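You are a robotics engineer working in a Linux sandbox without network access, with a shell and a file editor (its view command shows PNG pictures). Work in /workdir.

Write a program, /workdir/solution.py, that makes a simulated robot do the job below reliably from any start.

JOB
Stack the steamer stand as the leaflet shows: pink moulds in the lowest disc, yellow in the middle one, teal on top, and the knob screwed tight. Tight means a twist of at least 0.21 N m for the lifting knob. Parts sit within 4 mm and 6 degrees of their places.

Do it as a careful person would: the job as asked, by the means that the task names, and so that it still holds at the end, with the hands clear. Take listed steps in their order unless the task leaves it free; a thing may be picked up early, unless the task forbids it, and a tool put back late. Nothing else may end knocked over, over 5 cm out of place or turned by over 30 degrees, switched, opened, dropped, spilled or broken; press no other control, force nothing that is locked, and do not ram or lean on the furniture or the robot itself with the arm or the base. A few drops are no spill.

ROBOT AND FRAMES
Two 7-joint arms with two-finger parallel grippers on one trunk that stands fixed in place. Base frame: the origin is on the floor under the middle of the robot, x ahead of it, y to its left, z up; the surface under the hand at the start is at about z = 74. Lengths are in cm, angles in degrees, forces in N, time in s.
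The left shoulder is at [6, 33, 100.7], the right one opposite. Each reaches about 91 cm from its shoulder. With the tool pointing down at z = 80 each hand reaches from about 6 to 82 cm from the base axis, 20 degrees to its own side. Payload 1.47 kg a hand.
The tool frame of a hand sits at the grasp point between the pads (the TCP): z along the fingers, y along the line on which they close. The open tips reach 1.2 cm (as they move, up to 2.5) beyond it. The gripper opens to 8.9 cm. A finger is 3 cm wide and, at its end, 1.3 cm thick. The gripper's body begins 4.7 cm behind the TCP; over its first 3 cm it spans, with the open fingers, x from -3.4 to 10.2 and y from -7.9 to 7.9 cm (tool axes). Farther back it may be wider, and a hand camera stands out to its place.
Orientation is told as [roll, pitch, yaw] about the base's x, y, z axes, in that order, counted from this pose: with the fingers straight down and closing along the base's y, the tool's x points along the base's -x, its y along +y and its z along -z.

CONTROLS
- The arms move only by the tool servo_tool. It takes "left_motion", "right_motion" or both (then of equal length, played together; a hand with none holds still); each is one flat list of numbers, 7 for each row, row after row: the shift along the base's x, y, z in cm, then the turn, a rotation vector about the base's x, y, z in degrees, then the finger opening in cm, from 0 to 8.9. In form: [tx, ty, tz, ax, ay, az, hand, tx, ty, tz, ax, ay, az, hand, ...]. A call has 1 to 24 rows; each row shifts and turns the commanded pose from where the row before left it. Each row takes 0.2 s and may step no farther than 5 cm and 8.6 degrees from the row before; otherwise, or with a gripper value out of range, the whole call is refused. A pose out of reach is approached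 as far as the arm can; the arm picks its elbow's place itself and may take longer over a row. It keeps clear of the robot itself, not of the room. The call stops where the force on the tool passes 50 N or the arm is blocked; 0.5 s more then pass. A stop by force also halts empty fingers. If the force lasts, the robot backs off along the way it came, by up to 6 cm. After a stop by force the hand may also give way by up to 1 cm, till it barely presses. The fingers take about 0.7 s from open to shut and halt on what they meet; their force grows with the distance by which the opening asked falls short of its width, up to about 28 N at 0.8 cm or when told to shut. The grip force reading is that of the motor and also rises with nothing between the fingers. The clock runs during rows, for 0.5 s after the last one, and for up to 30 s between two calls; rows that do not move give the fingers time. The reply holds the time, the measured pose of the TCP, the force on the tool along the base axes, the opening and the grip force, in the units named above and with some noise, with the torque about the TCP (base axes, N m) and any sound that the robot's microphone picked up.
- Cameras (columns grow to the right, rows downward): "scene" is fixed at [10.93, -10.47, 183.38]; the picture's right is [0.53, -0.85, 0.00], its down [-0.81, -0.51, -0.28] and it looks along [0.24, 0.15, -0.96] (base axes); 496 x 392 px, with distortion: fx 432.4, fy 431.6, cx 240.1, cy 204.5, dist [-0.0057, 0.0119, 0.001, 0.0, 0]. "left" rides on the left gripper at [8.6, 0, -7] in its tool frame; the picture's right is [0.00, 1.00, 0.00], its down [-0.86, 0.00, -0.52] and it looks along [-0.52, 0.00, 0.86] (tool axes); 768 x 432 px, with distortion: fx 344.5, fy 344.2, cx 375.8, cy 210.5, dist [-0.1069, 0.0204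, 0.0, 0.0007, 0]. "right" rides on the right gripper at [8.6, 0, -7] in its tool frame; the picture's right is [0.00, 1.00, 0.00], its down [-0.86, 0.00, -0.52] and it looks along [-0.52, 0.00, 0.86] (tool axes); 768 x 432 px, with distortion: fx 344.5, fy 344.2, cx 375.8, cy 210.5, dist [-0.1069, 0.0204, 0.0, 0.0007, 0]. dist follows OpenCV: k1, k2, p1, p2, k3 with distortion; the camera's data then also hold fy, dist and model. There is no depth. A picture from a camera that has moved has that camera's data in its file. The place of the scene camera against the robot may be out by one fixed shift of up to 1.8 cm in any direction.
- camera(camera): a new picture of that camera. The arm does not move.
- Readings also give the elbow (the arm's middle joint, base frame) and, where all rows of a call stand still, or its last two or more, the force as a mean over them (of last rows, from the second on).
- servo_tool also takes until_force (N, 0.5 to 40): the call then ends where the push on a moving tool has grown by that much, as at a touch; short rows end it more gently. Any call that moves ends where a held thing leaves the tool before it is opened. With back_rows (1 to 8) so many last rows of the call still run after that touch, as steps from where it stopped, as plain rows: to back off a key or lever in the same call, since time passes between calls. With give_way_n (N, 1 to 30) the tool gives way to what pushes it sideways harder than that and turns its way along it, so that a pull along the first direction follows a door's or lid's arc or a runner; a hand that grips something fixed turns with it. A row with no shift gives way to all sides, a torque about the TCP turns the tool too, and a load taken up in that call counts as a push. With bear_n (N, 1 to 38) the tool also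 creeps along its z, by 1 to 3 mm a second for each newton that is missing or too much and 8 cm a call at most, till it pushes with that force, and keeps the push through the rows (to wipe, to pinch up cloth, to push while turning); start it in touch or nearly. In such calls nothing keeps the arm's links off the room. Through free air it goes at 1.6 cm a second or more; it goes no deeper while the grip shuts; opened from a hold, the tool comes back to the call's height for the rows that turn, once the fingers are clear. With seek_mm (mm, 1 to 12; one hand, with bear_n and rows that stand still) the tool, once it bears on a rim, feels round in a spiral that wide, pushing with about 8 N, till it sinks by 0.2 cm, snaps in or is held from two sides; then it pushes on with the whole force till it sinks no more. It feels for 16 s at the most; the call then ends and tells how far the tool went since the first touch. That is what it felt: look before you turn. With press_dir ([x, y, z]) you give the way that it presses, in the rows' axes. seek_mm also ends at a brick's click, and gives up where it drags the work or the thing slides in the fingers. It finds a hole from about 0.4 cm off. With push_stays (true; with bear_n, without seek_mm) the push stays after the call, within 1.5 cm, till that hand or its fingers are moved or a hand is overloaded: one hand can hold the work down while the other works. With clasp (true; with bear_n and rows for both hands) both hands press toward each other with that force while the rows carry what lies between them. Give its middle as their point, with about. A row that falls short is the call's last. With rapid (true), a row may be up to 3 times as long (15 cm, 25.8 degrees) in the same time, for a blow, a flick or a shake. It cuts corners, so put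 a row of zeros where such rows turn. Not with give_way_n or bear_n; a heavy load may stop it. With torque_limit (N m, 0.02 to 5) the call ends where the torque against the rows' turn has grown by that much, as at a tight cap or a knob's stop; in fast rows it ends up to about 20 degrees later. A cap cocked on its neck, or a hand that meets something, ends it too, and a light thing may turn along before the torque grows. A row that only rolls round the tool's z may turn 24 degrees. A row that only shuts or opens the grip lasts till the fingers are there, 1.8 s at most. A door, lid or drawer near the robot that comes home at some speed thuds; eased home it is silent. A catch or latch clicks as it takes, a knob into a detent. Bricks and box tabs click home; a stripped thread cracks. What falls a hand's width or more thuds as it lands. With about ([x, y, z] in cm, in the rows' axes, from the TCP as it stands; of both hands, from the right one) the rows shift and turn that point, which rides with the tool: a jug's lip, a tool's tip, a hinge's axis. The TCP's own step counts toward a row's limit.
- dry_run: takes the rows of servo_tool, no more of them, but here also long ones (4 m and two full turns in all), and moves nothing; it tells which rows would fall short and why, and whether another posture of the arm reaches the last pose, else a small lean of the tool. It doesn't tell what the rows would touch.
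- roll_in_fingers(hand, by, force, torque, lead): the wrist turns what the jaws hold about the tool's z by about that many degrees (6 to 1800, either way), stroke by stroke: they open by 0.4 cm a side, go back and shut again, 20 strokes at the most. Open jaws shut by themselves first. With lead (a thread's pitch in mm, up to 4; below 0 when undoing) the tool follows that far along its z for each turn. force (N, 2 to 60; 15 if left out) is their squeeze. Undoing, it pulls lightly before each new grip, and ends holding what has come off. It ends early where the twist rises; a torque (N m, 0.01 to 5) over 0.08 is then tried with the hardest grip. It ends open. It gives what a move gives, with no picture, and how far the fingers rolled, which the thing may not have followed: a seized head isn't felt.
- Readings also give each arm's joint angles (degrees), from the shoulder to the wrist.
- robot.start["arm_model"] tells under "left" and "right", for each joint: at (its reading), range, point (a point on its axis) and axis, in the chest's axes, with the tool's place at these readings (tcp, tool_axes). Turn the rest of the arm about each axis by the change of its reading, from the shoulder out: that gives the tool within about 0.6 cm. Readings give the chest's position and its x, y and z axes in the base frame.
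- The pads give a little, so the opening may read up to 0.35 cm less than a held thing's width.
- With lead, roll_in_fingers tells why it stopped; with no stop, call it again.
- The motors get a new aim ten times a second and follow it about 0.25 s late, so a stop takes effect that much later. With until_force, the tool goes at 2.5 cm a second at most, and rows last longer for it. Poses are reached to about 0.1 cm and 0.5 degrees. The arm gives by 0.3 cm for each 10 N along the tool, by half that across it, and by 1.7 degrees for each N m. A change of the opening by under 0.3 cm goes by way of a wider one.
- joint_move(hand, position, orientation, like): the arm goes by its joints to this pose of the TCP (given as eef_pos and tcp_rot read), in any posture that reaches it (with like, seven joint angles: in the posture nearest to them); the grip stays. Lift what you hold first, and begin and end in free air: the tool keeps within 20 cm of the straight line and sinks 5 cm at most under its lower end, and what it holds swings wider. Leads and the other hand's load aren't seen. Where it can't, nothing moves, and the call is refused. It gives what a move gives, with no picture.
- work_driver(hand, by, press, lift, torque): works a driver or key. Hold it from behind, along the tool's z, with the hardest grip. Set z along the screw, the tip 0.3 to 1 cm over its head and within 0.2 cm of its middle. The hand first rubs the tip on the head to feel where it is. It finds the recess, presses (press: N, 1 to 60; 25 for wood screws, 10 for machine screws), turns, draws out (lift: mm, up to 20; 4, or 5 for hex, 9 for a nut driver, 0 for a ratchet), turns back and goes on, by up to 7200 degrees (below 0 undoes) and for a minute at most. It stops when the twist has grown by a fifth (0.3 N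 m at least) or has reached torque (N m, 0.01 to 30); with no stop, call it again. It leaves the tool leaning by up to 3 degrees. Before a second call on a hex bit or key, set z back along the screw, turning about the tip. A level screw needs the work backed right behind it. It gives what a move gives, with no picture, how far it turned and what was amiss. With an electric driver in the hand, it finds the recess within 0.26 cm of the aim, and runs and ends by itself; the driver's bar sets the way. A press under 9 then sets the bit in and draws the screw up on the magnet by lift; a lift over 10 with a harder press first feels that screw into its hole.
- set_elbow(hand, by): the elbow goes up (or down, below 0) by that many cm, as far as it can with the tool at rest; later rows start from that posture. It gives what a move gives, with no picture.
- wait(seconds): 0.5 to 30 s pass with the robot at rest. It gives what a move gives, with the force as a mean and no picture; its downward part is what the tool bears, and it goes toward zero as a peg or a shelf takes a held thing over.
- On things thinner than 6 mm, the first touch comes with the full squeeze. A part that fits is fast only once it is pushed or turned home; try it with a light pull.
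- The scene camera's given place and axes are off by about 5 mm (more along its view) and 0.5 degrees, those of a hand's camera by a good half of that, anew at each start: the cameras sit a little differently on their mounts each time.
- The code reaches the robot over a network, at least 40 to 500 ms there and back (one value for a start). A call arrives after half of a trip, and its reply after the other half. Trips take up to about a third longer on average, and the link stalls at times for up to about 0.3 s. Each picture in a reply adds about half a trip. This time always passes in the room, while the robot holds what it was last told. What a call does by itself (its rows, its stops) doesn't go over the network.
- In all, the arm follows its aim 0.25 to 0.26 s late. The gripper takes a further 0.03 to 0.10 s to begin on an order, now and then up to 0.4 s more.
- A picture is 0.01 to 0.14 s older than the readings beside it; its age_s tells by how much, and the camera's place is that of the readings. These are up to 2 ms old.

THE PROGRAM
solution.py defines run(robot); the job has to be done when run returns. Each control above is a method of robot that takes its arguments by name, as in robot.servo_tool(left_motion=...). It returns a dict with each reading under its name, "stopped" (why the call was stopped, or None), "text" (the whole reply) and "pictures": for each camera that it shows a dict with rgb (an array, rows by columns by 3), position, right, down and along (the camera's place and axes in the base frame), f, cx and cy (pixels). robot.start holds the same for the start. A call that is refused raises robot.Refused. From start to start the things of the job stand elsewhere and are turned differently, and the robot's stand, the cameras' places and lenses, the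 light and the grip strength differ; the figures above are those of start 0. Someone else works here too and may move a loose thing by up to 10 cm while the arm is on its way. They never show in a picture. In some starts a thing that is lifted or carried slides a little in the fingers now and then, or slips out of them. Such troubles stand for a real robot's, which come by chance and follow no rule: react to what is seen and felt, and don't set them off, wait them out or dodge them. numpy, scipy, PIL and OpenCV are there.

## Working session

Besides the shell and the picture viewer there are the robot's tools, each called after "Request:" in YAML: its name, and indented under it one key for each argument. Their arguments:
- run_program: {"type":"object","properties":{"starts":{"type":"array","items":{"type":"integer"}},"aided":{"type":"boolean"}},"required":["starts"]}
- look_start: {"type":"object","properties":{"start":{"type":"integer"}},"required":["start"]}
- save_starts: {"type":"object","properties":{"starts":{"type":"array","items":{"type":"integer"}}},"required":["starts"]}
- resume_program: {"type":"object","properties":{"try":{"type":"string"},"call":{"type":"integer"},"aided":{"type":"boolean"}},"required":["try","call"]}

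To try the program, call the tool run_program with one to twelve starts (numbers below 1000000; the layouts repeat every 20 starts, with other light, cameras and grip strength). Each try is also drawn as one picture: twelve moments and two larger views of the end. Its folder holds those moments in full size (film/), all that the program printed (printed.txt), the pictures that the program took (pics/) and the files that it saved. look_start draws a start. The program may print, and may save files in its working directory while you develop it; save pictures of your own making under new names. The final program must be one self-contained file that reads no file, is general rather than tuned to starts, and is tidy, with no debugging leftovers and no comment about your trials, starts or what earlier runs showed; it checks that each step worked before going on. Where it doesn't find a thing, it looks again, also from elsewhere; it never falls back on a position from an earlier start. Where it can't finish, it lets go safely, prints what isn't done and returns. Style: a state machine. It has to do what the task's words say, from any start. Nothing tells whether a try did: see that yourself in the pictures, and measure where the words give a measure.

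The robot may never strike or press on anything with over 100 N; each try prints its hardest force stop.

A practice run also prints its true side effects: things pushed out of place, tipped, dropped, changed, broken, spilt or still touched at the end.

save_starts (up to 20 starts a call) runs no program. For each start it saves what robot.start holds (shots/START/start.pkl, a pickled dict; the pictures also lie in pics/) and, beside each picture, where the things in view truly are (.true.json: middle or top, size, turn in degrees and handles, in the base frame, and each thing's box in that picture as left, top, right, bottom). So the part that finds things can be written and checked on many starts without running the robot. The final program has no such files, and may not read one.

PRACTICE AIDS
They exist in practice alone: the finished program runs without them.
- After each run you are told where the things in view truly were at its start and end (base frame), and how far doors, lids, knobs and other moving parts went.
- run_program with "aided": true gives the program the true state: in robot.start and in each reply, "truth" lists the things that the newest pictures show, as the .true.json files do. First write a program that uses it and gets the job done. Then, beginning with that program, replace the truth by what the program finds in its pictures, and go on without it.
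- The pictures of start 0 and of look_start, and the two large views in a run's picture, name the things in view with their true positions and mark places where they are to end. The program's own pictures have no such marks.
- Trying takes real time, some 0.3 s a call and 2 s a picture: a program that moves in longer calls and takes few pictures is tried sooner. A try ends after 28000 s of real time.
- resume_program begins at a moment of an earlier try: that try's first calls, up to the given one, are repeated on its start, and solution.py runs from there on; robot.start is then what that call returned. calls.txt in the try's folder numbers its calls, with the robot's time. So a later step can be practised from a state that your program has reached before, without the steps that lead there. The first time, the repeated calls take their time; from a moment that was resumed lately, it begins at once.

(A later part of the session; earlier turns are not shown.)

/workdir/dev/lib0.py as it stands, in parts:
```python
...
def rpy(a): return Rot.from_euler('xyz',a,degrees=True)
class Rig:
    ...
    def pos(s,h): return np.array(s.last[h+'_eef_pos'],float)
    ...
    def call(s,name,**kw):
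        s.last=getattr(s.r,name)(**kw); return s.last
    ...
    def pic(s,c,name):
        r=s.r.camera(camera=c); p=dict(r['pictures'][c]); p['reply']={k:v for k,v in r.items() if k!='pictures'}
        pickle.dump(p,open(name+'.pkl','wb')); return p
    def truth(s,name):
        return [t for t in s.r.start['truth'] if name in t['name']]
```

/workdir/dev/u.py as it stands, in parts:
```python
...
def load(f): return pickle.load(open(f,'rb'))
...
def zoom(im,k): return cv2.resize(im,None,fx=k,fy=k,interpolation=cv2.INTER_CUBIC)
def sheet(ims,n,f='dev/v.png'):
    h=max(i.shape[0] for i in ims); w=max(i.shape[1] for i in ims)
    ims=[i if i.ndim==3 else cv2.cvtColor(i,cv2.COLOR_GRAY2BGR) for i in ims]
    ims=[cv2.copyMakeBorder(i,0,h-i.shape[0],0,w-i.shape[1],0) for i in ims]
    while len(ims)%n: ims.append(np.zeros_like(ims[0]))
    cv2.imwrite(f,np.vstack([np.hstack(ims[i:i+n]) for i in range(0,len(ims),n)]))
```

```bash
cd /workdir
cat dev/lib0.py > solution.py; cat >> solution.py <<'E'
def both(g,T):
    n=1
    for h,(p,a) in T.items():
        n=max(n,math.ceil(1.57*np.linalg.norm(np.array(p)-g.p[h])/4.9),math.ceil(1.57*np.linalg.norm(np.array(a)-g.a[h])/8.4))
    u=(1-np.cos(np.pi*np.arange(n+1)/n))/2; R={}
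    for h,(p,a) in T.items():
        p=np.array(p,float);a=np.array(a,float);p0=g.p[h];a0=g.a[h]
        R[h]=[[float(x) for x in list((p-p0)*(u[i+1]-u[i]))+list(np.degrees((rpy(a0+(a-a0)*u[i+1])*rpy(a0+(a-a0)*u[i]).inv()).as_rotvec()))+[8.9]] for i in range(n)]+[[0.]*6+[8.9]]
        g.p[h]=p;g.a[h]=a
    for i in range(0,n+1,24):
        g.call('servo_tool',**{h+'_motion':sum(R[h][i:i+24],[]) for h in R})
        if g.last['stopped']: print('STOP',g.last['stopped'])
    for h in T:
        e=np.linalg.norm(g.pos(h)-g.p[h])
        if e>0.4: print('short',h,e,g.last[h+'_tcp_rot'])
def run(robot):
    g=Rig(robot); t0=time.time(); g.show=lambda *a,**k:None
    pickle.dump(robot.start,open('start.pkl','wb'))
    c=np.array(g.truth('stand')[0]['centre'][:2])
    both(g,{'left':([34,36,104],[0,0,20]),'right':([34,-36,104],[0,0,-20])}); g.pic('left','SL1'); g.pic('right','SR1')
    both(g,{'left':([58,38,100],[0,0,20]),'right':([58,-38,100],[0,0,-20])}); g.pic('left','SL2'); g.pic('right','SR2')
    def over(y,z,d): return ([*(c-d*np.array([math.cos(math.radians(y)),math.sin(math.radians(y))])),z],[0,0,y])
    both(g,{'left':over(20,94,3)}); g.pic('left','CL1')
    both(g,{'left':over(110,100,0)}); g.pic('left','CL2')
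    both(g,{'left':([45,38,98],[0,0,90]),'right':([55,-30,98],[0,0,-20])})
    both(g,{'right':over(-20,94,3)}); g.pic('right','CR1')
    both(g,{'right':over(-110,100,0)}); g.pic('right','CR2')
    print('real',time.time()-t0,'sim',g.last['time'],time.time())
E
```

```text
(no output)
```

Request:
run_program:
  starts: [21,22,26,30]
  aided: true

```text
start 21: the program ran to its end; ended at 28 s after 15 calls; force stops 0; side effects: none; picture: runs/005_start21/film.png
truly, at the start (base frame, cm): steamer stand middle [54.2, 4.2, 81.0], turned 103.0 degrees; pink cake mould middle [42.6, 44.9, 76.0], turned -90.0 degrees; pink cake mould middle [50.8, 36.3, 76.0], turned -90.0 degrees; pink cake mould middle [46.2, -34.2, 76.0], turned 30.0 degrees; pink cake mould middle [51.5, -15.9, 76.0], turned -90.0 degrees; spacer sleeve middle [68.7, 47.7, 75.9], turned -172.0 degrees; steamer disc middle [63.3, 33.5, 75.2], turned -90.0 degrees; yellow cake mould middle [40.9, 26.2, 76.0], turned 71.0 degrees; yellow cake mould middle [50.8, 44.9, 76.0], turned -90.0 degrees; yellow cake mould middle [43.3, -24.5, 76.0], turned -90.0 degrees; yellow cake mould middle [59.3, -35.0, 76.0], turned 88.0 degrees; spacer sleeve middle [40.5, -42.6, 75.5], turned -23.0 degrees; steamer disc middle [64.0, -21.7, 75.2], turned -90.0 degrees; teal cake mould middle [42.6, 36.3, 76.0], turned -90.0 degrees; teal cake mould middle [69.0, 14.8, 75.6], turned 9.0 degrees; teal cake mould middle [43.3, -15.9, 76.0], turned -90.0 degrees
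truly, at the end (base frame, cm): steamer stand middle [54.2, 4.2, 81.0], turned 103.0 degrees; pink cake mould middle [42.6, 44.9, 76.0], turned -90.0 degrees; pink cake mould middle [50.8, 36.3, 76.0], turned -90.0 degrees; pink cake mould middle [46.2, -34.2, 76.0], turned 30.0 degrees; pink cake mould middle [51.5, -15.9, 76.0], turned -90.0 degrees; spacer sleeve middle [68.7, 47.7, 75.9], turned -172.0 degrees; steamer disc middle [63.3, 33.5, 75.2], turned -90.0 degrees; yellow cake mould middle [40.9, 26.2, 76.0], turned 71.0 degrees; yellow cake mould middle [50.8, 44.9, 76.0], turned -90.0 degrees; yellow cake mould middle [43.3, -24.5, 76.0], turned -90.0 degrees; yellow cake mould middle [59.3, -35.0, 76.0], turned 88.0 degrees; spacer sleeve middle [40.5, -42.6, 75.5], turned -23.0 degrees; steamer disc middle [64.0, -21.7, 75.2], turned -90.0 degrees; teal cake mould middle [42.6, 36.3, 76.0], turned -90.0 degrees; teal cake mould middle [69.0, 14.8, 75.6], turned 9.0 degrees; teal cake mould middle [43.3, -15.9, 76.0], turned -90.0 degrees
real 33.99581050872803 sim 27.8 1797841417.2184286

start 22: the program ran to its end; ended at 26 s after 15 calls; force stops 0; side effects: none; picture: runs/005_start22/film.png
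truly, at the start (base frame, cm): steamer stand middle [49.9, 2.4, 81.0], turned 33.0 degrees; pink cake mould middle [46.5, 54.7, 75.6], turned 45.0 degrees; pink cake mould middle [49.9, 35.3, 76.0], turned -87.0 degrees; pink cake mould middle [42.5, -35.3, 76.0], turned -91.0 degrees; pink cake mould middle [50.8, -18.2, 76.0], turned -91.0 degrees; spacer sleeve middle [64.9, 55.2, 75.5], turned 66.0 degrees; steamer disc middle [62.6, 33.2, 75.2], turned -87.0 degrees; yellow cake mould middle [42.2, 26.3, 76.0], turned -87.0 degrees; yellow cake mould middle [49.5, 43.9, 76.0], turned -87.0 degrees; yellow cake mould middle [42.6, -26.7, 76.0], turned -91.0 degrees; yellow cake mould middle [50.7, -35.4, 76.0], turned -91.0 degrees; spacer sleeve middle [81.6, -30.9, 75.5], turned -170.0 degrees; steamer disc middle [63.3, -24.2, 75.2], turned -91.0 degrees; teal cake mould middle [40.4, 34.7, 76.0], turned 122.0 degrees; teal cake mould middle [50.4, 26.7, 76.0], turned -87.0 degrees; teal cake mould middle [42.6, -18.1, 76.0], turned -91.0 degrees
truly, at the end (base frame, cm): steamer stand middle [49.9, 2.4, 81.0], turned 33.0 degrees; pink cake mould middle [46.5, 54.7, 75.6], turned 45.0 degrees; pink cake mould middle [49.9, 35.3, 76.0], turned -87.0 degrees; pink cake mould middle [42.5, -35.3, 76.0], turned -91.0 degrees; pink cake mould middle [50.8, -18.2, 76.0], turned -91.0 degrees; spacer sleeve middle [64.9, 55.2, 75.5], turned 66.0 degrees; steamer disc middle [62.6, 33.2, 75.2], turned -87.0 degrees; yellow cake mould middle [42.2, 26.3, 76.0], turned -87.0 degrees; yellow cake mould middle [49.5, 43.9, 76.0], turned -87.0 degrees; yellow cake mould middle [42.6, -26.7, 76.0], turned -91.0 degrees; yellow cake mould middle [50.7, -35.4, 76.0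], turned -91.0 degrees; spacer sleeve middle [81.6, -30.9, 75.5], turned -170.0 degrees; steamer disc middle [63.3, -24.2, 75.2], turned -91.0 degrees; teal cake mould middle [40.4, 34.7, 76.0], turned 122.0 degrees; teal cake mould middle [50.4, 26.7, 76.0], turned -87.0 degrees; teal cake mould middle [42.6, -18.1, 76.0], turned -91.0 degrees
real 31.677977085113525 sim 25.5 1797841414.8618186

start 26: the program ran to its end; ended at 25 s after 15 calls; force stops 0; side effects: none; picture: runs/005_start26/film.png
truly, at the start (base frame, cm): steamer stand middle [53.0, -2.2, 81.0], turned -115.0 degrees; pink cake mould middle [45.7, 35.0, 76.0], turned -124.0 degrees; pink cake mould middle [55.9, 25.6, 76.0], turned -88.0 degrees; pink cake mould middle [45.9, -39.9, 76.0], turned -164.0 degrees; pink cake mould middle [55.7, -23.3, 76.0], turned -89.0 degrees; spacer sleeve middle [71.8, 46.2, 75.5], turned -127.0 degrees; steamer disc middle [68.5, 24.9, 75.2], turned 2.0 degrees; yellow cake mould middle [47.9, 16.8, 76.0], turned -88.0 degrees; yellow cake mould middle [55.6, 34.2, 76.0], turned -88.0 degrees; yellow cake mould middle [46.2, -31.4, 76.0], turned -15.0 degrees; yellow cake mould middle [57.4, -43.6, 76.0], turned 17.0 degrees; spacer sleeve middle [89.2, -30.7, 75.5], turned 96.0 degrees; steamer disc middle [68.4, -28.9, 75.2], turned -89.0 degrees; teal cake mould middle [47.7, 25.4, 76.0], turned -88.0 degrees; teal cake mould middle [56.1, 17.0, 76.0], turned -88.0 degrees; teal cake mould middle [47.5, -23.5, 76.0], turned -89.0 degrees
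truly, at the end (base frame, cm): steamer stand middle [53.0, -2.2, 81.0], turned -115.0 degrees; pink cake mould middle [45.7, 35.0, 76.0], turned -124.0 degrees; pink cake mould middle [55.9, 25.6, 76.0], turned -88.0 degrees; pink cake mould middle [45.9, -39.9, 76.0], turned -164.0 degrees; pink cake mould middle [55.7, -23.3, 76.0], turned -89.0 degrees; spacer sleeve middle [71.8, 46.2, 75.5], turned -127.0 degrees; steamer disc middle [68.5, 24.9, 75.2], turned 2.0 degrees; yellow cake mould middle [47.9, 16.8, 76.0], turned -88.0 degrees; yellow cake mould middle [55.6, 34.2, 76.0], turned -88.0 degrees; yellow cake mould middle [46.2, -31.4, 76.0], turned -15.0 degrees; yellow cake mould middle [57.4, -43.6, 76.0], turned 17.0 degrees; spacer sleeve middle [89.2, -30.7, 75.5], turned 96.0 degrees; steamer disc middle [68.4, -28.9, 75.2], turned -89.0 degrees; teal cake mould middle [47.7, 25.4, 76.0], turned -88.0 degrees; teal cake mould middle [56.1, 17.0, 76.0], turned -88.0 degrees; teal cake mould middle [47.5, -23.5, 76.0], turned -89.0 degrees
real 32.37687706947327 sim 25.2 1797841415.4643235

start 30: the program ran to its end; ended at 25 s after 15 calls; force stops 0; side effects: none; picture: runs/005_start30/film.png
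truly, at the start (base frame, cm): steamer stand middle [45.9, -3.5, 81.0], turned -79.0 degrees; pink cake mould middle [44.8, 50.5, 75.6], turned -18.0 degrees; pink cake mould middle [46.5, 31.5, 76.0], turned -90.0 degrees; pink cake mould middle [35.8, -41.5, 76.0], turned 119.0 degrees; pink cake mould middle [44.9, -24.4, 76.0], turned -88.0 degrees; spacer sleeve middle [50.2, 9.9, 75.5], turned 165.0 degrees; steamer disc middle [59.0, 28.7, 75.2], turned -90.0 degrees; yellow cake mould middle [38.3, 22.9, 76.0], turned -90.0 degrees; yellow cake mould middle [46.5, 40.1, 76.0], turned -90.0 degrees; yellow cake mould middle [36.9, -33.3, 76.0], turned -88.0 degrees; yellow cake mould middle [45.6, -44.3, 76.0], turned -7.0 degrees; spacer sleeve middle [82.1, -33.5, 75.5], turned 41.0 degrees; steamer disc middle [57.5, -29.8, 75.2], turned -88.0 degrees; teal cake mould middle [38.3, 31.5, 76.0], turned -90.0 degrees; teal cake mould middle [56.7, 13.2, 75.6], turned 85.0 degrees; teal cake mould middle [36.7, -24.7, 76.0], turned -88.0 degrees
truly, at the end (base frame, cm): steamer stand middle [39.4, 3.1, 81.0], turned -76.0 degrees; pink cake mould middle [44.8, 50.5, 75.6], turned -18.0 degrees; pink cake mould middle [46.5, 31.5, 76.0], turned -90.0 degrees; pink cake mould middle [35.8, -41.5, 76.0], turned 119.0 degrees; pink cake mould middle [44.9, -24.4, 76.0], turned -88.0 degrees; spacer sleeve middle [50.2, 9.9, 75.5], turned 165.0 degrees; steamer disc middle [59.0, 28.7, 75.2], turned -90.0 degrees; yellow cake mould middle [38.3, 22.9, 76.0], turned -90.0 degrees; yellow cake mould middle [46.5, 40.1, 76.0], turned -90.0 degrees; yellow cake mould middle [36.9, -33.3, 76.0], turned -88.0 degrees; yellow cake mould middle [45.6, -44.3,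 76.0], turned -7.0 degrees; spacer sleeve middle [82.1, -33.5, 75.5], turned 41.0 degrees; steamer disc middle [57.5, -29.8, 75.2], turned -88.0 degrees; teal cake mould middle [38.3, 31.5, 76.0], turned -90.0 degrees; teal cake mould middle [56.7, 13.2, 75.6], turned 85.0 degrees; teal cake mould middle [36.7, -24.7, 76.0], turned -88.0 degrees
real 31.226487159729004 sim 25.2 1797841414.406229
```

```bash
cd /workdir; ls runs; tail -n 3 runs/*_start{21,22,26,30}/printed.txt
```

```text
002_start0
003_start0
004_start0
005_start21
005_start22
005_start26
005_start30
==> runs/005_start21/printed.txt <==
real 33.99581050872803 sim 27.8 1797841417.2184286

==> runs/005_start22/printed.txt <==
real 31.677977085113525 sim 25.5 1797841414.8618186

==> runs/005_start26/printed.txt <==
real 32.37687706947327 sim 25.2 1797841415.4643235

==> runs/005_start30/printed.txt <==
real 31.226487159729004 sim 25.2 1797841414.406229
```

Request:
run_program:
  starts: [20,23,25,27,28,29,31,32,34,35,36,39]
  aided: true

```text
start 20: the program ran to its end; ended at 26 s after 15 calls; force stops 0; side effects: none; picture: runs/006_start20/film.png
truly, at the start (base frame, cm): steamer stand middle [41.5, 1.6, 81.0], turned -172.0 degrees; pink cake mould middle [32.6, 42.6, 76.0], turned -89.0 degrees; pink cake mould middle [40.9, 34.2, 76.0], turned -89.0 degrees; pink cake mould middle [33.3, -38.1, 76.0], turned -90.0 degrees; pink cake mould middle [41.5, -20.9, 76.0], turned -90.0 degrees; spacer sleeve middle [55.7, 5.7, 75.5], turned 166.0 degrees; steamer disc middle [53.5, 31.6, 75.2], turned -89.0 degrees; yellow cake mould middle [32.9, 25.4, 76.0], turned -89.0 degrees; yellow cake mould middle [40.8, 42.8, 76.0], turned -89.0 degrees; yellow cake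 mould middle [33.3, -29.5, 76.0], turned -90.0 degrees; yellow cake mould middle [41.5, -38.1, 76.0], turned -90.0 degrees; spacer sleeve middle [34.6, -48.8, 75.5], turned -134.0 degrees; steamer disc middle [54.0, -26.7, 75.2], turned -90.0 degrees; teal cake mould middle [32.2, 33.3, 76.0], turned -162.0 degrees; teal cake mould middle [39.8, 22.5, 76.0], turned 89.0 degrees; teal cake mould middle [33.0, -22.3, 76.0], turned -19.0 degrees
truly, at the end (base frame, cm): steamer stand middle [41.5, 1.6, 81.0], turned -172.0 degrees; pink cake mould middle [32.6, 42.6, 76.0], turned -89.0 degrees; pink cake mould middle [40.9, 34.2, 76.0], turned -89.0 degrees; pink cake mould middle [33.3, -38.1, 76.0], turned -90.0 degrees; pink cake mould middle [41.5, -20.9, 76.0], turned -90.0 degrees; spacer sleeve middle [55.7, 5.7, 75.5], turned 166.0 degrees; steamer disc middle [53.5, 31.6, 75.2], turned -89.0 degrees; yellow cake mould middle [32.9, 25.4, 76.0], turned -89.0 degrees; yellow cake mould middle [40.8, 42.8, 76.0], turned -89.0 degrees; yellow cake mould middle [33.3, -29.5, 76.0], turned -90.0 degrees; yellow cake mould middle [41.5, -38.1, 76.0], turned -90.0 degrees; spacer sleeve middle [34.6, -48.8, 75.5], turned -134.0 degrees; steamer disc middle [54.0, -26.7, 75.2], turned -90.0 degrees; teal cake mould middle [32.2, 33.3, 76.0], turned -162.0 degrees; teal cake mould middle [39.8, 22.5, 76.0], turned 89.0 degrees; teal cake mould middle [33.0, -22.3, 76.0], turned -19.0 degrees
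real 33.7132842540741 sim 26.1 1797841562.0442145

start 23: the program ran to its end; ended at 22 s after 15 calls; force stops 0; side effects: none; picture: runs/006_start23/film.png
truly, at the start (base frame, cm): steamer stand middle [55.0, 8.5, 81.0], turned 0.0 degrees; pink cake mould middle [42.1, 46.5, 76.0], turned -92.0 degrees; pink cake mould middle [50.0, 37.6, 76.0], turned -92.0 degrees; pink cake mould middle [42.3, -29.9, 76.0], turned -92.0 degrees; pink cake mould middle [50.1, -11.0, 76.0], turned -88.0 degrees; spacer sleeve middle [39.3, 11.8, 75.5], turned 166.0 degrees; steamer disc middle [62.3, 34.4, 75.2], turned -92.0 degrees; yellow cake mould middle [41.4, 29.4, 76.0], turned -92.0 degrees; yellow cake mould middle [50.3, 46.2, 76.0], turned -92.0 degrees; yellow cake mould middle [41.0, -20.1, 76.0], turned 174.0 degrees; yellow cake mould middle [50.7, -28.2, 76.0], turned -88.0 degrees; spacer sleeve middle [74.3, -42.7, 75.5], turned 136.0 degrees; steamer disc middle [62.8, -16.3, 75.2], turned -88.0 degrees; teal cake mould middle [41.8, 37.9, 76.0], turned -92.0 degrees; teal cake mould middle [49.6, 29.1, 76.0], turned -92.0 degrees; teal cake mould middle [40.8, -11.0, 76.0], turned 26.0 degrees
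truly, at the end (base frame, cm): steamer stand middle [55.0, 8.5, 81.0], turned 0.0 degrees; pink cake mould middle [42.1, 46.5, 76.0], turned -92.0 degrees; pink cake mould middle [50.0, 37.6, 76.0], turned -92.0 degrees; pink cake mould middle [42.3, -29.9, 76.0], turned -92.0 degrees; pink cake mould middle [50.1, -11.0, 76.0], turned -88.0 degrees; spacer sleeve middle [39.3, 11.8, 75.5], turned 166.0 degrees; steamer disc middle [62.3, 34.4, 75.2], turned -92.0 degrees; yellow cake mould middle [41.4, 29.4, 76.0], turned -92.0 degrees; yellow cake mould middle [50.3, 46.2, 76.0], turned -92.0 degrees; yellow cake mould middle [41.0, -20.1, 76.0], turned 174.0 degrees; yellow cake mould middle [50.7, -28.2, 76.0], turned -88.0 degrees; spacer sleeve middle [74.3, -42.7, 75.5], turned 136.0 degrees; steamer disc middle [62.8, -16.3, 75.2], turned -88.0 degrees; teal cake mould middle [41.8, 37.9, 76.0], turned -92.0 degrees; teal cake mould middle [49.6, 29.1, 76.0], turned -92.0 degrees; teal cake mould middle [40.8, -11.0, 76.0], turned 26.0 degrees
short right 2.1326129997967285 [0.1, 0.0, -20.4]
short right 5.739198550320413 [0.1, -0.1, -27.3]
real 33.33419919013977 sim 22.1 1797841502.382934

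start 25: the program ran to its end; ended at 25 s after 15 calls; force stops 0; side effects: none; picture: runs/006_start25/film.png
truly, at the start (base frame, cm): steamer stand middle [57.8, 5.4, 81.0], turned -91.0 degrees; pink cake mould middle [46.3, 52.7, 75.6], turned 35.0 degrees; pink cake mould middle [56.5, 36.5, 76.0], turned -90.0 degrees; pink cake mould middle [48.3, -33.1, 76.0], turned -90.0 degrees; pink cake mould middle [56.5, -15.9, 76.0], turned -90.0 degrees; spacer sleeve middle [66.2, 48.0, 75.9], turned 56.0 degrees; steamer disc middle [69.0, 33.7, 75.2], turned -90.0 degrees; yellow cake mould middle [48.3, 27.9, 76.0], turned -90.0 degrees; yellow cake mould middle [56.5, 45.1, 76.0], turned -90.0 degrees; yellow cake mould middle [48.3, -24.5, 76.0], turned -90.0 degrees; yellow cake mould middle [57.5, -34.1, 76.0], turned 5.0 degrees; spacer sleeve middle [81.9, -30.1, 75.5], turned -64.0 degrees; steamer disc middle [69.0, -21.7, 75.2], turned -90.0 degrees; teal cake mould middle [48.3, 36.5, 76.0], turned -90.0 degrees; teal cake mould middle [61.7, 18.4, 75.6], turned 8.0 degrees; teal cake mould middle [41.3, -1.9, 75.6], turned 160.0 degrees
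truly, at the end (base frame, cm): steamer stand middle [57.8, 5.4, 81.0], turned -91.0 degrees; pink cake mould middle [46.3, 52.7, 75.6], turned 35.0 degrees; pink cake mould middle [56.5, 36.5, 76.0], turned -90.0 degrees; pink cake mould middle [48.3, -33.1, 76.0], turned -90.0 degrees; pink cake mould middle [56.5, -15.9, 76.0], turned -90.0 degrees; spacer sleeve middle [66.2, 48.0, 75.9], turned 56.0 degrees; steamer disc middle [69.0, 33.7, 75.2], turned -90.0 degrees; yellow cake mould middle [48.3, 27.9, 76.0], turned -90.0 degrees; yellow cake mould middle [56.5, 45.1, 76.0], turned -90.0 degrees; yellow cake mould middle [48.3, -24.5, 76.0], turned -90.0 degrees; yellow cake mould middle [57.5, -34.1, 76.0], turned 5.0 degrees; spacer sleeve middle [81.9, -30.1, 75.5], turned -64.0 degrees; steamer disc middle [69.0, -21.7, 75.2], turned -90.0 degrees; teal cake mould middle [48.3, 36.5, 76.0], turned -90.0 degrees; teal cake mould middle [61.7, 18.4, 75.6], turned 8.0 degrees; teal cake mould middle [41.3, -1.9, 75.6], turned 160.0 degrees
short right 0.4472565048248937 [0.2, 0.0, -20.1]
short right 2.7295787220741645 [1.2, 0.6, -71.5]
real 35.73785972595215 sim 24.6 1797841535.7405584

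start 27: the program ran to its end; ended at 25 s after 15 calls; force stops 0; side effects: none; picture: runs/006_start27/film.png
truly, at the start (base frame, cm): steamer stand middle [48.2, -3.1, 81.0], turned -105.0 degrees; pink cake mould middle [43.1, 44.8, 75.6], turned -43.0 degrees; pink cake mould middle [46.5, 26.5, 76.0], turned -90.0 degrees; pink cake mould middle [38.3, -43.1, 76.0], turned -90.0 degrees; pink cake mould middle [46.5, -25.9, 76.0], turned -90.0 degrees; spacer sleeve middle [63.9, 7.0, 75.5], turned 151.0 degrees; steamer disc middle [59.0, 23.7, 75.2], turned -90.0 degrees; yellow cake mould middle [38.3, 17.9, 76.0], turned -90.0 degrees; yellow cake mould middle [46.5, 35.1, 76.0], turned -90.0 degrees; yellow cake mould middle [38.3, -34.5, 76.0], turned -90.0 degrees; yellow cake mould middle [59.7, -45.0, 76.0], turned 121.0 degrees; spacer sleeve middle [62.1, -52.9, 75.5], turned 9.0 degrees; steamer disc middle [59.0, -31.7, 75.2], turned -90.0 degrees; teal cake mould middle [38.3, 26.5, 76.0], turned -90.0 degrees; teal cake mould middle [46.5, 17.9, 76.0], turned -90.0 degrees; teal cake mould middle [38.3, -25.9, 76.0], turned -90.0 degrees
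truly, at the end (base frame, cm): steamer stand middle [48.2, -3.1, 81.0], turned -105.0 degrees; pink cake mould middle [43.1, 44.8, 75.6], turned -43.0 degrees; pink cake mould middle [46.5, 26.5, 76.0], turned -90.0 degrees; pink cake mould middle [38.3, -43.1, 76.0], turned -90.0 degrees; pink cake mould middle [46.5, -25.9, 76.0], turned -90.0 degrees; spacer sleeve middle [63.9, 7.0, 75.5], turned 151.0 degrees; steamer disc middle [59.0, 23.7, 75.2], turned -90.0 degrees; yellow cake mould middle [38.3, 17.9, 76.0], turned -90.0 degrees; yellow cake mould middle [46.5, 35.1, 76.0], turned -90.0 degrees; yellow cake mould middle [38.3, -34.5, 76.0], turned -90.0 degrees; yellow cake mould middle [59.7, -45.0, 76.0], turned 121.0 degrees; spacer sleeve middle [62.1, -52.9, 75.5], turned 9.0 degrees; steamer disc middle [59.0, -31.7, 75.2], turned -90.0 degrees; teal cake mould middle [38.3, 26.5, 76.0], turned -90.0 degrees; teal cake mould middle [46.5, 17.9, 76.0], turned -90.0 degrees; teal cake mould middle [38.3, -25.9, 76.0], turned -90.0 degrees
real 37.039628744125366 sim 24.9 1797841534.0566382

start 28: the program ran to its end; ended at 25 s after 15 calls; force stops 0; side effects: none; picture: runs/006_start28/film.png
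truly, at the start (base frame, cm): steamer stand middle [52.5, 0.4, 81.0], turned -175.0 degrees; pink cake mould middle [44.5, 50.5, 75.6], turned 54.0 degrees; pink cake mould middle [46.5, 31.5, 76.0], turned -90.0 degrees; pink cake mould middle [35.0, -35.4, 76.0], turned -48.0 degrees; pink cake mould middle [45.4, -17.1, 76.0], turned -91.0 degrees; spacer sleeve middle [35.8, 50.6, 75.5], turned 25.0 degrees; steamer disc middle [59.0, 28.7, 75.2], turned -90.0 degrees; yellow cake mould middle [38.3, 22.9, 76.0], turned -90.0 degrees; yellow cake mould middle [46.5, 40.1, 76.0], turned -90.0 degrees; yellow cake mould middle [37.1, -25.6, 76.0], turned -91.0 degrees; yellow cake mould middle [45.1, -34.3, 76.0], turned -91.0 degrees; spacer sleeve middle [61.5, -37.6, 75.9], turned -16.0 degrees; steamer disc middle [57.8, -23.2, 75.2], turned -91.0 degrees; teal cake mould middle [38.3, 31.5, 76.0], turned -90.0 degrees; teal cake mould middle [47.1, 15.0, 75.6], turned 13.0 degrees; teal cake mould middle [37.2, -17.0, 76.0], turned -91.0 degrees
truly, at the end (base frame, cm): steamer stand middle [52.5, 0.4, 81.0], turned -175.0 degrees; pink cake mould middle [44.5, 50.5, 75.6], turned 54.0 degrees; pink cake mould middle [46.5, 31.5, 76.0], turned -90.0 degrees; pink cake mould middle [35.0, -35.4, 76.0], turned -48.0 degrees; pink cake mould middle [45.4, -17.1, 76.0], turned -91.0 degrees; spacer sleeve middle [35.8, 50.6, 75.5], turned 25.0 degrees; steamer disc middle [59.0, 28.7, 75.2], turned -90.0 degrees; yellow cake mould middle [38.3, 22.9, 76.0], turned -90.0 degrees; yellow cake mould middle [46.5, 40.1, 76.0], turned -90.0 degrees; yellow cake mould middle [37.1, -25.6, 76.0], turned -91.0 degrees; yellow cake mould middle [45.1, -34.3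, 76.0], turned -91.0 degrees; spacer sleeve middle [61.5, -37.6, 75.9], turned -16.0 degrees; steamer disc middle [57.8, -23.2, 75.2], turned -91.0 degrees; teal cake mould middle [38.3, 31.5, 76.0], turned -90.0 degrees; teal cake mould middle [47.1, 15.0, 75.6], turned 13.0 degrees; teal cake mould middle [37.2, -17.0, 76.0], turned -91.0 degrees
real 38.32909536361694 sim 25.1 1797841508.333218

start 29: the program ran to its end; ended at 30 s after 15 calls; force stops 0; side effects: none; picture: runs/006_start29/film.png
truly, at the start (base frame, cm): steamer stand middle [57.8, 8.9, 81.0], turned -63.0 degrees; pink cake mould middle [47.3, 60.0, 75.6], turned -30.0 degrees; pink cake mould middle [56.5, 41.5, 76.0], turned -90.0 degrees; pink cake mould middle [48.3, -28.1, 76.0], turned -90.0 degrees; pink cake mould middle [56.5, -10.9, 76.0], turned -90.0 degrees; spacer sleeve middle [73.9, 16.8, 75.5], turned 147.0 degrees; steamer disc middle [69.0, 38.7, 75.2], turned -90.0 degrees; yellow cake mould middle [50.1, 32.3, 76.0], turned 5.0 degrees; yellow cake mould middle [56.5, 50.1, 76.0], turned -90.0 degrees; yellow cake mould middle [48.3, -19.5, 76.0], turned -90.0 degrees; yellow cake mould middle [55.5, -27.5, 76.0], turned 80.0 degrees; spacer sleeve middle [69.9, -38.4, 75.5], turned -32.0 degrees; steamer disc middle [69.0, -16.7, 75.2], turned -90.0 degrees; teal cake mould middle [48.3, 41.5, 76.0], turned -90.0 degrees; teal cake mould middle [60.5, 25.4, 75.6], turned -104.0 degrees; teal cake mould middle [48.3, -10.9, 76.0], turned -90.0 degrees
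truly, at the end (base frame, cm): steamer stand middle [57.8, 8.9, 81.0], turned -63.0 degrees; pink cake mould middle [47.3, 60.0, 75.6], turned -30.0 degrees; pink cake mould middle [56.5, 41.5, 76.0], turned -90.0 degrees; pink cake mould middle [48.3, -28.1, 76.0], turned -90.0 degrees; pink cake mould middle [56.5, -10.9, 76.0], turned -90.0 degrees; spacer sleeve middle [73.9, 16.8, 75.5], turned 147.0 degrees; steamer disc middle [69.0, 38.7, 75.2], turned -90.0 degrees; yellow cake mould middle [50.1, 32.3, 76.0], turned 5.0 degrees; yellow cake mould middle [56.5, 50.1, 76.0], turned -90.0 degrees; yellow cake mould middle [48.3, -19.5, 76.0], turned -90.0 degrees; yellow cake mould middle [55.5, -27.5, 76.0], turned 80.0 degrees; steamer disc middle [69.0, -16.7, 75.2], turned -90.0 degrees; teal cake mould middle [48.3, 41.5, 76.0], turned -90.0 degrees; teal cake mould middle [60.5, 25.4, 75.6], turned -104.0 degrees; teal cake mould middle [48.3, -10.9, 76.0], turned -90.0 degrees; teal cake mould middle [56.5, -19.5, 76.0], turned -90.0 degrees
real 39.449992656707764 sim 29.0 1797841537.8008258

start 31: the program ran to its end; ended at 27 s after 15 calls; force stops 0; side effects: none; picture: runs/006_start31/film.png
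truly, at the start (base frame, cm): steamer stand middle [59.0, 5.7, 81.0], turned 58.0 degrees; pink cake mould middle [43.0, 46.8, 76.0], turned -173.0 degrees; pink cake mould middle [50.9, 35.9, 76.0], turned -90.0 degrees; pink cake mould middle [43.3, -33.1, 76.0], turned -90.0 degrees; pink cake mould middle [51.5, -15.9, 76.0], turned -90.0 degrees; spacer sleeve middle [63.8, 46.3, 75.9], turned -11.0 degrees; steamer disc middle [63.4, 33.1, 75.2], turned -90.0 degrees; yellow cake mould middle [43.6, 25.6, 76.0], turned 166.0 degrees; yellow cake mould middle [52.2, 46.4, 76.0], turned -58.0 degrees; yellow cake mould middle [43.3, -24.5, 76.0], turned -90.0 degrees; yellow cake mould middle [51.2, -36.2, 76.0], turned 108.0 degrees; spacer sleeve middle [63.8, -44.2, 75.5], turned -49.0 degrees; steamer disc middle [64.0, -21.7, 75.2], turned -90.0 degrees; teal cake mould middle [42.7, 35.9, 76.0], turned -90.0 degrees; teal cake mould middle [50.9, 27.3, 76.0], turned -90.0 degrees; teal cake mould middle [40.9, -3.5, 75.6], turned -8.0 degrees
truly, at the end (base frame, cm): steamer stand middle [59.0, 5.7, 81.0], turned 58.0 degrees; pink cake mould middle [43.0, 46.8, 76.0], turned -173.0 degrees; pink cake mould middle [50.9, 35.9, 76.0], turned -90.0 degrees; pink cake mould middle [43.3, -33.1, 76.0], turned -90.0 degrees; pink cake mould middle [51.5, -15.9, 76.0], turned -90.0 degrees; spacer sleeve middle [63.8, 46.3, 75.9], turned -11.0 degrees; steamer disc middle [63.4, 33.1, 75.2], turned -90.0 degrees; yellow cake mould middle [43.6, 25.6, 76.0], turned 166.0 degrees; yellow cake mould middle [52.2, 46.4, 76.0], turned -58.0 degrees; yellow cake mould middle [43.3, -24.5, 76.0], turned -90.0 degrees; yellow cake mould middle [51.2, -36.2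, 76.0], turned 108.0 degrees; spacer sleeve middle [63.8, -44.2, 75.5], turned -49.0 degrees; steamer disc middle [64.0, -21.7, 75.2], turned -90.0 degrees; teal cake mould middle [42.7, 35.9, 76.0], turned -90.0 degrees; teal cake mould middle [50.9, 27.3, 76.0], turned -90.0 degrees; teal cake mould middle [40.9, -3.5, 75.6], turned -8.0 degrees
short right 1.5966738003870833 [0.0, 0.1, -20.1]
short right 5.9529908449450835 [-0.1, 0.1, -27.6]
real 39.17188549041748 sim 26.1 1797841507.9117157

start 32: the program ran to its end; ended at 29 s after 15 calls; force stops 0; side effects: none; picture: runs/006_start32/film.png
truly, at the start (base frame, cm): steamer stand middle [51.0, -5.7, 81.0], turned -87.0 degrees; pink cake mould middle [48.0, 44.9, 75.6], turned 82.0 degrees; pink cake mould middle [46.5, 26.5, 76.0], turned -90.0 degrees; pink cake mould middle [38.3, -43.1, 76.0], turned -90.0 degrees; pink cake mould middle [46.5, -25.9, 76.0], turned -90.0 degrees; spacer sleeve middle [44.8, 7.7, 75.5], turned -162.0 degrees; steamer disc middle [59.0, 23.7, 75.2], turned -90.0 degrees; yellow cake mould middle [38.3, 17.9, 76.0], turned -90.0 degrees; yellow cake mould middle [46.5, 35.1, 76.0], turned -90.0 degrees; yellow cake mould middle [37.0, -33.4, 76.0], turned 103.0 degrees; yellow cake mould middle [46.5, -43.1, 76.0], turned -90.0 degrees; spacer sleeve middle [65.1, -13.3, 75.5], turned -119.0 degrees; steamer disc middle [59.0, -31.7, 75.2], turned -90.0 degrees; teal cake mould middle [38.3, 26.5, 76.0], turned -90.0 degrees; teal cake mould middle [57.4, 8.5, 75.6], turned 54.0 degrees; teal cake mould middle [38.3, -25.9, 76.0], turned -90.0 degrees
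truly, at the end (base frame, cm): steamer stand middle [51.0, -5.7, 81.0], turned -87.0 degrees; pink cake mould middle [48.0, 44.9, 75.6], turned 82.0 degrees; pink cake mould middle [46.5, 26.5, 76.0], turned -90.0 degrees; pink cake mould middle [38.3, -43.1, 76.0], turned -90.0 degrees; pink cake mould middle [46.5, -25.9, 76.0], turned -90.0 degrees; spacer sleeve middle [44.8, 7.7, 75.5], turned -162.0 degrees; steamer disc middle [59.0, 23.7, 75.2], turned -90.0 degrees; yellow cake mould middle [38.3, 17.9, 76.0], turned -90.0 degrees; yellow cake mould middle [46.5, 35.1, 76.0], turned -90.0 degrees; yellow cake mould middle [37.0, -33.4, 76.0], turned 103.0 degrees; yellow cake mould middle [46.5, -43.1, 76.0], turned -90.0 degrees; spacer sleeve middle [65.1, -13.3, 75.5], turned -119.0 degrees; steamer disc middle [59.0, -31.7, 75.2], turned -90.0 degrees; teal cake mould middle [38.3, 26.5, 76.0], turned -90.0 degrees; teal cake mould middle [57.4, 8.5, 75.6], turned 54.0 degrees; teal cake mould middle [38.3, -25.9, 76.0], turned -90.0 degrees
real 41.023502826690674 sim 28.0 1797841510.7519574

start 34: the program ran to its end; ended at 25 s after 15 calls; force stops 0; side effects: none; picture: runs/006_start34/film.png
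truly, at the start (base frame, cm): steamer stand middle [41.7, 3.8, 81.0], turned 109.0 degrees; pink cake mould middle [33.3, 45.1, 76.0], turned -90.0 degrees; pink cake mould middle [41.5, 36.5, 76.0], turned -90.0 degrees; pink cake mould middle [31.6, -32.7, 76.0], turned -144.0 degrees; pink cake mould middle [41.5, -15.9, 76.0], turned -90.0 degrees; spacer sleeve middle [40.2, 56.7, 75.5], turned -37.0 degrees; steamer disc middle [54.0, 33.7, 75.2], turned -90.0 degrees; yellow cake mould middle [33.3, 27.9, 76.0], turned -90.0 degrees; yellow cake mould middle [41.5, 45.1, 76.0], turned -90.0 degrees; yellow cake mould middle [33.3, -24.5, 76.0], turned -90.0 degrees; yellow cake mould middle [49.4, -40.5, 75.6], turned -106.0 degrees; spacer sleeve middle [35.0, -43.9, 75.5], turned -125.0 degrees; steamer disc middle [54.0, -21.7, 75.2], turned -90.0 degrees; teal cake mould middle [33.3, 36.5, 76.0], turned -90.0 degrees; teal cake mould middle [53.5, 18.6, 75.6], turned -3.0 degrees; teal cake mould middle [34.3, -16.9, 76.0], turned 179.0 degrees
truly, at the end (base frame, cm): steamer stand middle [41.7, 3.8, 81.0], turned 109.0 degrees; pink cake mould middle [33.3, 45.1, 76.0], turned -90.0 degrees; pink cake mould middle [41.5, 36.5, 76.0], turned -90.0 degrees; pink cake mould middle [31.6, -32.7, 76.0], turned -144.0 degrees; pink cake mould middle [41.5, -15.9, 76.0], turned -90.0 degrees; spacer sleeve middle [40.2, 56.7, 75.5], turned -37.0 degrees; steamer disc middle [54.0, 33.7, 75.2], turned -90.0 degrees; yellow cake mould middle [33.3, 27.9, 76.0], turned -90.0 degrees; yellow cake mould middle [41.5, 45.1, 76.0], turned -90.0 degrees; yellow cake mould middle [33.3, -24.5, 76.0], turned -90.0 degrees; spacer sleeve middle [35.0, -43.9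, 75.5], turned -125.0 degrees; steamer disc middle [54.0, -21.7, 75.2], turned -90.0 degrees; teal cake mould middle [33.3, 36.5, 76.0], turned -90.0 degrees; teal cake mould middle [53.5, 18.6, 75.6], turned -3.0 degrees; teal cake mould middle [34.3, -16.9, 76.0], turned 179.0 degrees; teal cake mould middle [41.5, -24.5, 76.0], turned -90.0 degrees
real 35.483017921447754 sim 24.8 1797841534.0651815

start 35: the program ran to its end; ended at 26 s after 15 calls; force stops 0; side effects: none; picture: runs/006_start35/film.png
truly, at the start (base frame, cm): steamer stand middle [44.6, -10.5, 81.0], turned -76.0 degrees; pink cake mould middle [41.0, 38.4, 75.6], turned -117.0 degrees; pink cake mould middle [46.5, 21.5, 76.0], turned -90.0 degrees; pink cake mould middle [35.8, -45.0, 76.0], turned 22.0 degrees; pink cake mould middle [45.9, -28.9, 76.0], turned -92.0 degrees; spacer sleeve middle [61.8, 33.1, 75.9], turned -146.0 degrees; steamer disc middle [59.0, 18.7, 75.2], turned -90.0 degrees; yellow cake mould middle [38.3, 12.9, 76.0], turned -90.0 degrees; yellow cake mould middle [46.5, 30.1, 76.0], turned -90.0 degrees; yellow cake mould middle [35.8, -36.3, 76.0], turned 82.0 degrees; yellow cake mould middle [51.0, -56.9, 75.6], turned 174.0 degrees; spacer sleeve middle [36.2, -59.3, 75.5], turned 18.0 degrees; steamer disc middle [58.2, -35.2, 75.2], turned -92.0 degrees; teal cake mould middle [38.3, 21.5, 76.0], turned -90.0 degrees; teal cake mould middle [52.7, 3.8, 75.6], turned -89.0 degrees; teal cake mould middle [36.9, -26.8, 76.0], turned -51.0 degrees
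truly, at the end (base frame, cm): steamer stand middle [44.6, -10.5, 81.0], turned -76.0 degrees; pink cake mould middle [41.0, 38.4, 75.6], turned -117.0 degrees; pink cake mould middle [46.5, 21.5, 76.0], turned -90.0 degrees; pink cake mould middle [35.8, -45.0, 76.0], turned 22.0 degrees; pink cake mould middle [45.9, -28.9, 76.0], turned -92.0 degrees; spacer sleeve middle [61.8, 33.1, 75.9], turned -146.0 degrees; steamer disc middle [59.0, 18.7, 75.2], turned -90.0 degrees; yellow cake mould middle [38.3, 12.9, 76.0], turned -90.0 degrees; yellow cake mould middle [46.5, 30.1, 76.0], turned -90.0 degrees; yellow cake mould middle [35.8, -36.3, 76.0], turned 82.0 degrees; yellow cake mould middle [51.0, -56.9, 75.6], turned 174.0 degrees; spacer sleeve middle [36.2, -59.3, 75.5], turned 18.0 degrees; steamer disc middle [58.2, -35.2, 75.2], turned -92.0 degrees; teal cake mould middle [38.3, 21.5, 76.0], turned -90.0 degrees; teal cake mould middle [52.7, 3.8, 75.6], turned -89.0 degrees; teal cake mould middle [36.9, -26.8, 76.0], turned -51.0 degrees
real 31.860440969467163 sim 25.8 1797841563.1414309

start 36: the program ran to its end; ended at 21 s after 15 calls; force stops 0; side effects: none; picture: runs/006_start36/film.png
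truly, at the start (base frame, cm): steamer stand middle [60.8, 3.1, 81.0], turned 66.0 degrees; pink cake mould middle [55.5, 54.3, 75.6], turned 153.0 degrees; pink cake mould middle [51.5, 36.5, 76.0], turned -90.0 degrees; pink cake mould middle [43.3, -33.1, 76.0], turned -90.0 degrees; pink cake mould middle [51.5, -15.9, 76.0], turned -90.0 degrees; spacer sleeve middle [37.2, 45.3, 75.5], turned -160.0 degrees; steamer disc middle [64.0, 33.7, 75.2], turned -90.0 degrees; yellow cake mould middle [43.3, 27.9, 76.0], turned -90.0 degrees; yellow cake mould middle [51.5, 45.1, 76.0], turned -90.0 degrees; yellow cake mould middle [43.3, -24.5, 76.0], turned -90.0 degrees; yellow cake mould middle [56.0, -35.6, 76.0], turned 135.0 degrees; spacer sleeve middle [41.5, -2.3, 75.5], turned 154.0 degrees; steamer disc middle [64.0, -21.7, 75.2], turned -90.0 degrees; teal cake mould middle [43.3, 36.5, 76.0], turned -90.0 degrees; teal cake mould middle [52.9, 19.2, 75.6], turned 57.0 degrees; teal cake mould middle [41.9, -16.3, 76.0], turned 124.0 degrees
truly, at the end (base frame, cm): steamer stand middle [60.8, 3.1, 81.0], turned 66.0 degrees; pink cake mould middle [55.5, 54.3, 75.6], turned 153.0 degrees; pink cake mould middle [51.5, 36.5, 76.0], turned -90.0 degrees; pink cake mould middle [43.3, -33.1, 76.0], turned -90.0 degrees; pink cake mould middle [51.5, -15.9, 76.0], turned -90.0 degrees; spacer sleeve middle [37.2, 45.3, 75.5], turned -160.0 degrees; steamer disc middle [64.0, 33.7, 75.2], turned -90.0 degrees; yellow cake mould middle [43.3, 27.9, 76.0], turned -90.0 degrees; yellow cake mould middle [51.5, 45.1, 76.0], turned -90.0 degrees; yellow cake mould middle [43.3, -24.5, 76.0], turned -90.0 degrees; yellow cake mould middle [56.0, -35.6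, 76.0], turned 135.0 degrees; spacer sleeve middle [41.5, -2.3, 75.5], turned 154.0 degrees; steamer disc middle [64.0, -21.7, 75.2], turned -90.0 degrees; teal cake mould middle [43.3, 36.5, 76.0], turned -90.0 degrees; teal cake mould middle [52.9, 19.2, 75.6], turned 57.0 degrees; teal cake mould middle [41.9, -16.3, 76.0], turned 124.0 degrees
short right 6.434042275272983 [0.2, -0.2, -23.3]
real 28.409403324127197 sim 20.8 1797841556.3963764

start 39: the program ran to its end; ended at 24 s after 15 calls; force stops 0; side effects: none; picture: runs/006_start39/film.png
truly, at the start (base frame, cm): steamer stand middle [56.8, -9.5, 81.0], turned 97.0 degrees; pink cake mould middle [40.5, 38.3, 75.6], turned -159.0 degrees; pink cake mould middle [51.5, 21.5, 76.0], turned -90.0 degrees; pink cake mould middle [43.3, -48.1, 76.0], turned -90.0 degrees; pink cake mould middle [51.5, -30.9, 76.0], turned -90.0 degrees; spacer sleeve middle [54.7, 40.4, 75.5], turned 50.0 degrees; steamer disc middle [64.0, 18.7, 75.2], turned -90.0 degrees; yellow cake mould middle [43.3, 12.9, 76.0], turned -90.0 degrees; yellow cake mould middle [51.5, 30.1, 76.0], turned -90.0 degrees; yellow cake mould middle [43.3, -39.5, 76.0], turned -90.0 degrees; yellow cake mould middle [51.5, -48.1, 76.0], turned -90.0 degrees; spacer sleeve middle [55.4, -59.7, 75.5], turned -159.0 degrees; steamer disc middle [64.0, -36.7, 75.2], turned -90.0 degrees; teal cake mould middle [43.3, 21.5, 76.0], turned -90.0 degrees; teal cake mould middle [54.0, 5.3, 75.6], turned -115.0 degrees; teal cake mould middle [41.4, -28.2, 76.0], turned 60.0 degrees
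truly, at the end (base frame, cm): steamer stand middle [56.8, -9.5, 81.0], turned 97.0 degrees; pink cake mould middle [40.5, 38.3, 75.6], turned -159.0 degrees; pink cake mould middle [51.5, 21.5, 76.0], turned -90.0 degrees; pink cake mould middle [43.3, -48.1, 76.0], turned -90.0 degrees; pink cake mould middle [51.5, -30.9, 76.0], turned -90.0 degrees; spacer sleeve middle [54.7, 40.4, 75.5], turned 50.0 degrees; steamer disc middle [64.0, 18.7, 75.2], turned -90.0 degrees; yellow cake mould middle [43.3, 12.9, 76.0], turned -90.0 degrees; yellow cake mould middle [51.5, 30.1, 76.0], turned -90.0 degrees; yellow cake mould middle [43.3, -39.5, 76.0], turned -90.0 degrees; yellow cake mould middle [51.5, -48.1, 76.0], turned -90.0 degrees; spacer sleeve middle [55.4, -59.7, 75.5], turned -159.0 degrees; steamer disc middle [64.0, -36.7, 75.2], turned -90.0 degrees; teal cake mould middle [43.3, 21.5, 76.0], turned -90.0 degrees; teal cake mould middle [54.0, 5.3, 75.6], turned -115.0 degrees; teal cake mould middle [41.4, -28.2, 76.0], turned 60.0 degrees
short right 5.1792799744612505 [-0.2, 0.1, -19.8]
short right 7.320532767497182 [-0.2, 0.2, -19.8]
real 30.866647720336914 sim 23.4 1797841561.6393523
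```

```bash
cd /workdir; python3 -c "
from dev.u import *
D=sorted(glob.glob('runs/00[56]_start*'))
for d in D:
    T={}
    for n in ['SL1','SR1','SL2','SR2','CL1','CR2']:
        for t in load(d+'/'+n+'.pkl')['reply']['truth']: T[t['name']]=t
    print(d[-2:],[(k[-6:],T[k]['centre'],T[k]['yaw']) for k in ['lifting knob','steamer leaflet'] if k in T])
print(T.get('lifting knob'),T.get('steamer leaflet'),T.get('knob tray'))
sheet([zoom(bgr(load(d+'/'+n+'.pkl'))[::-1,::-1],0.5) for d in D[0:12:2] for n in ['SL1','SL2','SR2','SR1']],4)
"
```

```text
21 []
22 []
26 []
30 []
20 []
23 []
25 []
27 []
28 []
29 []
31 []
32 []
34 []
35 []
36 []
39 []
None None None
```

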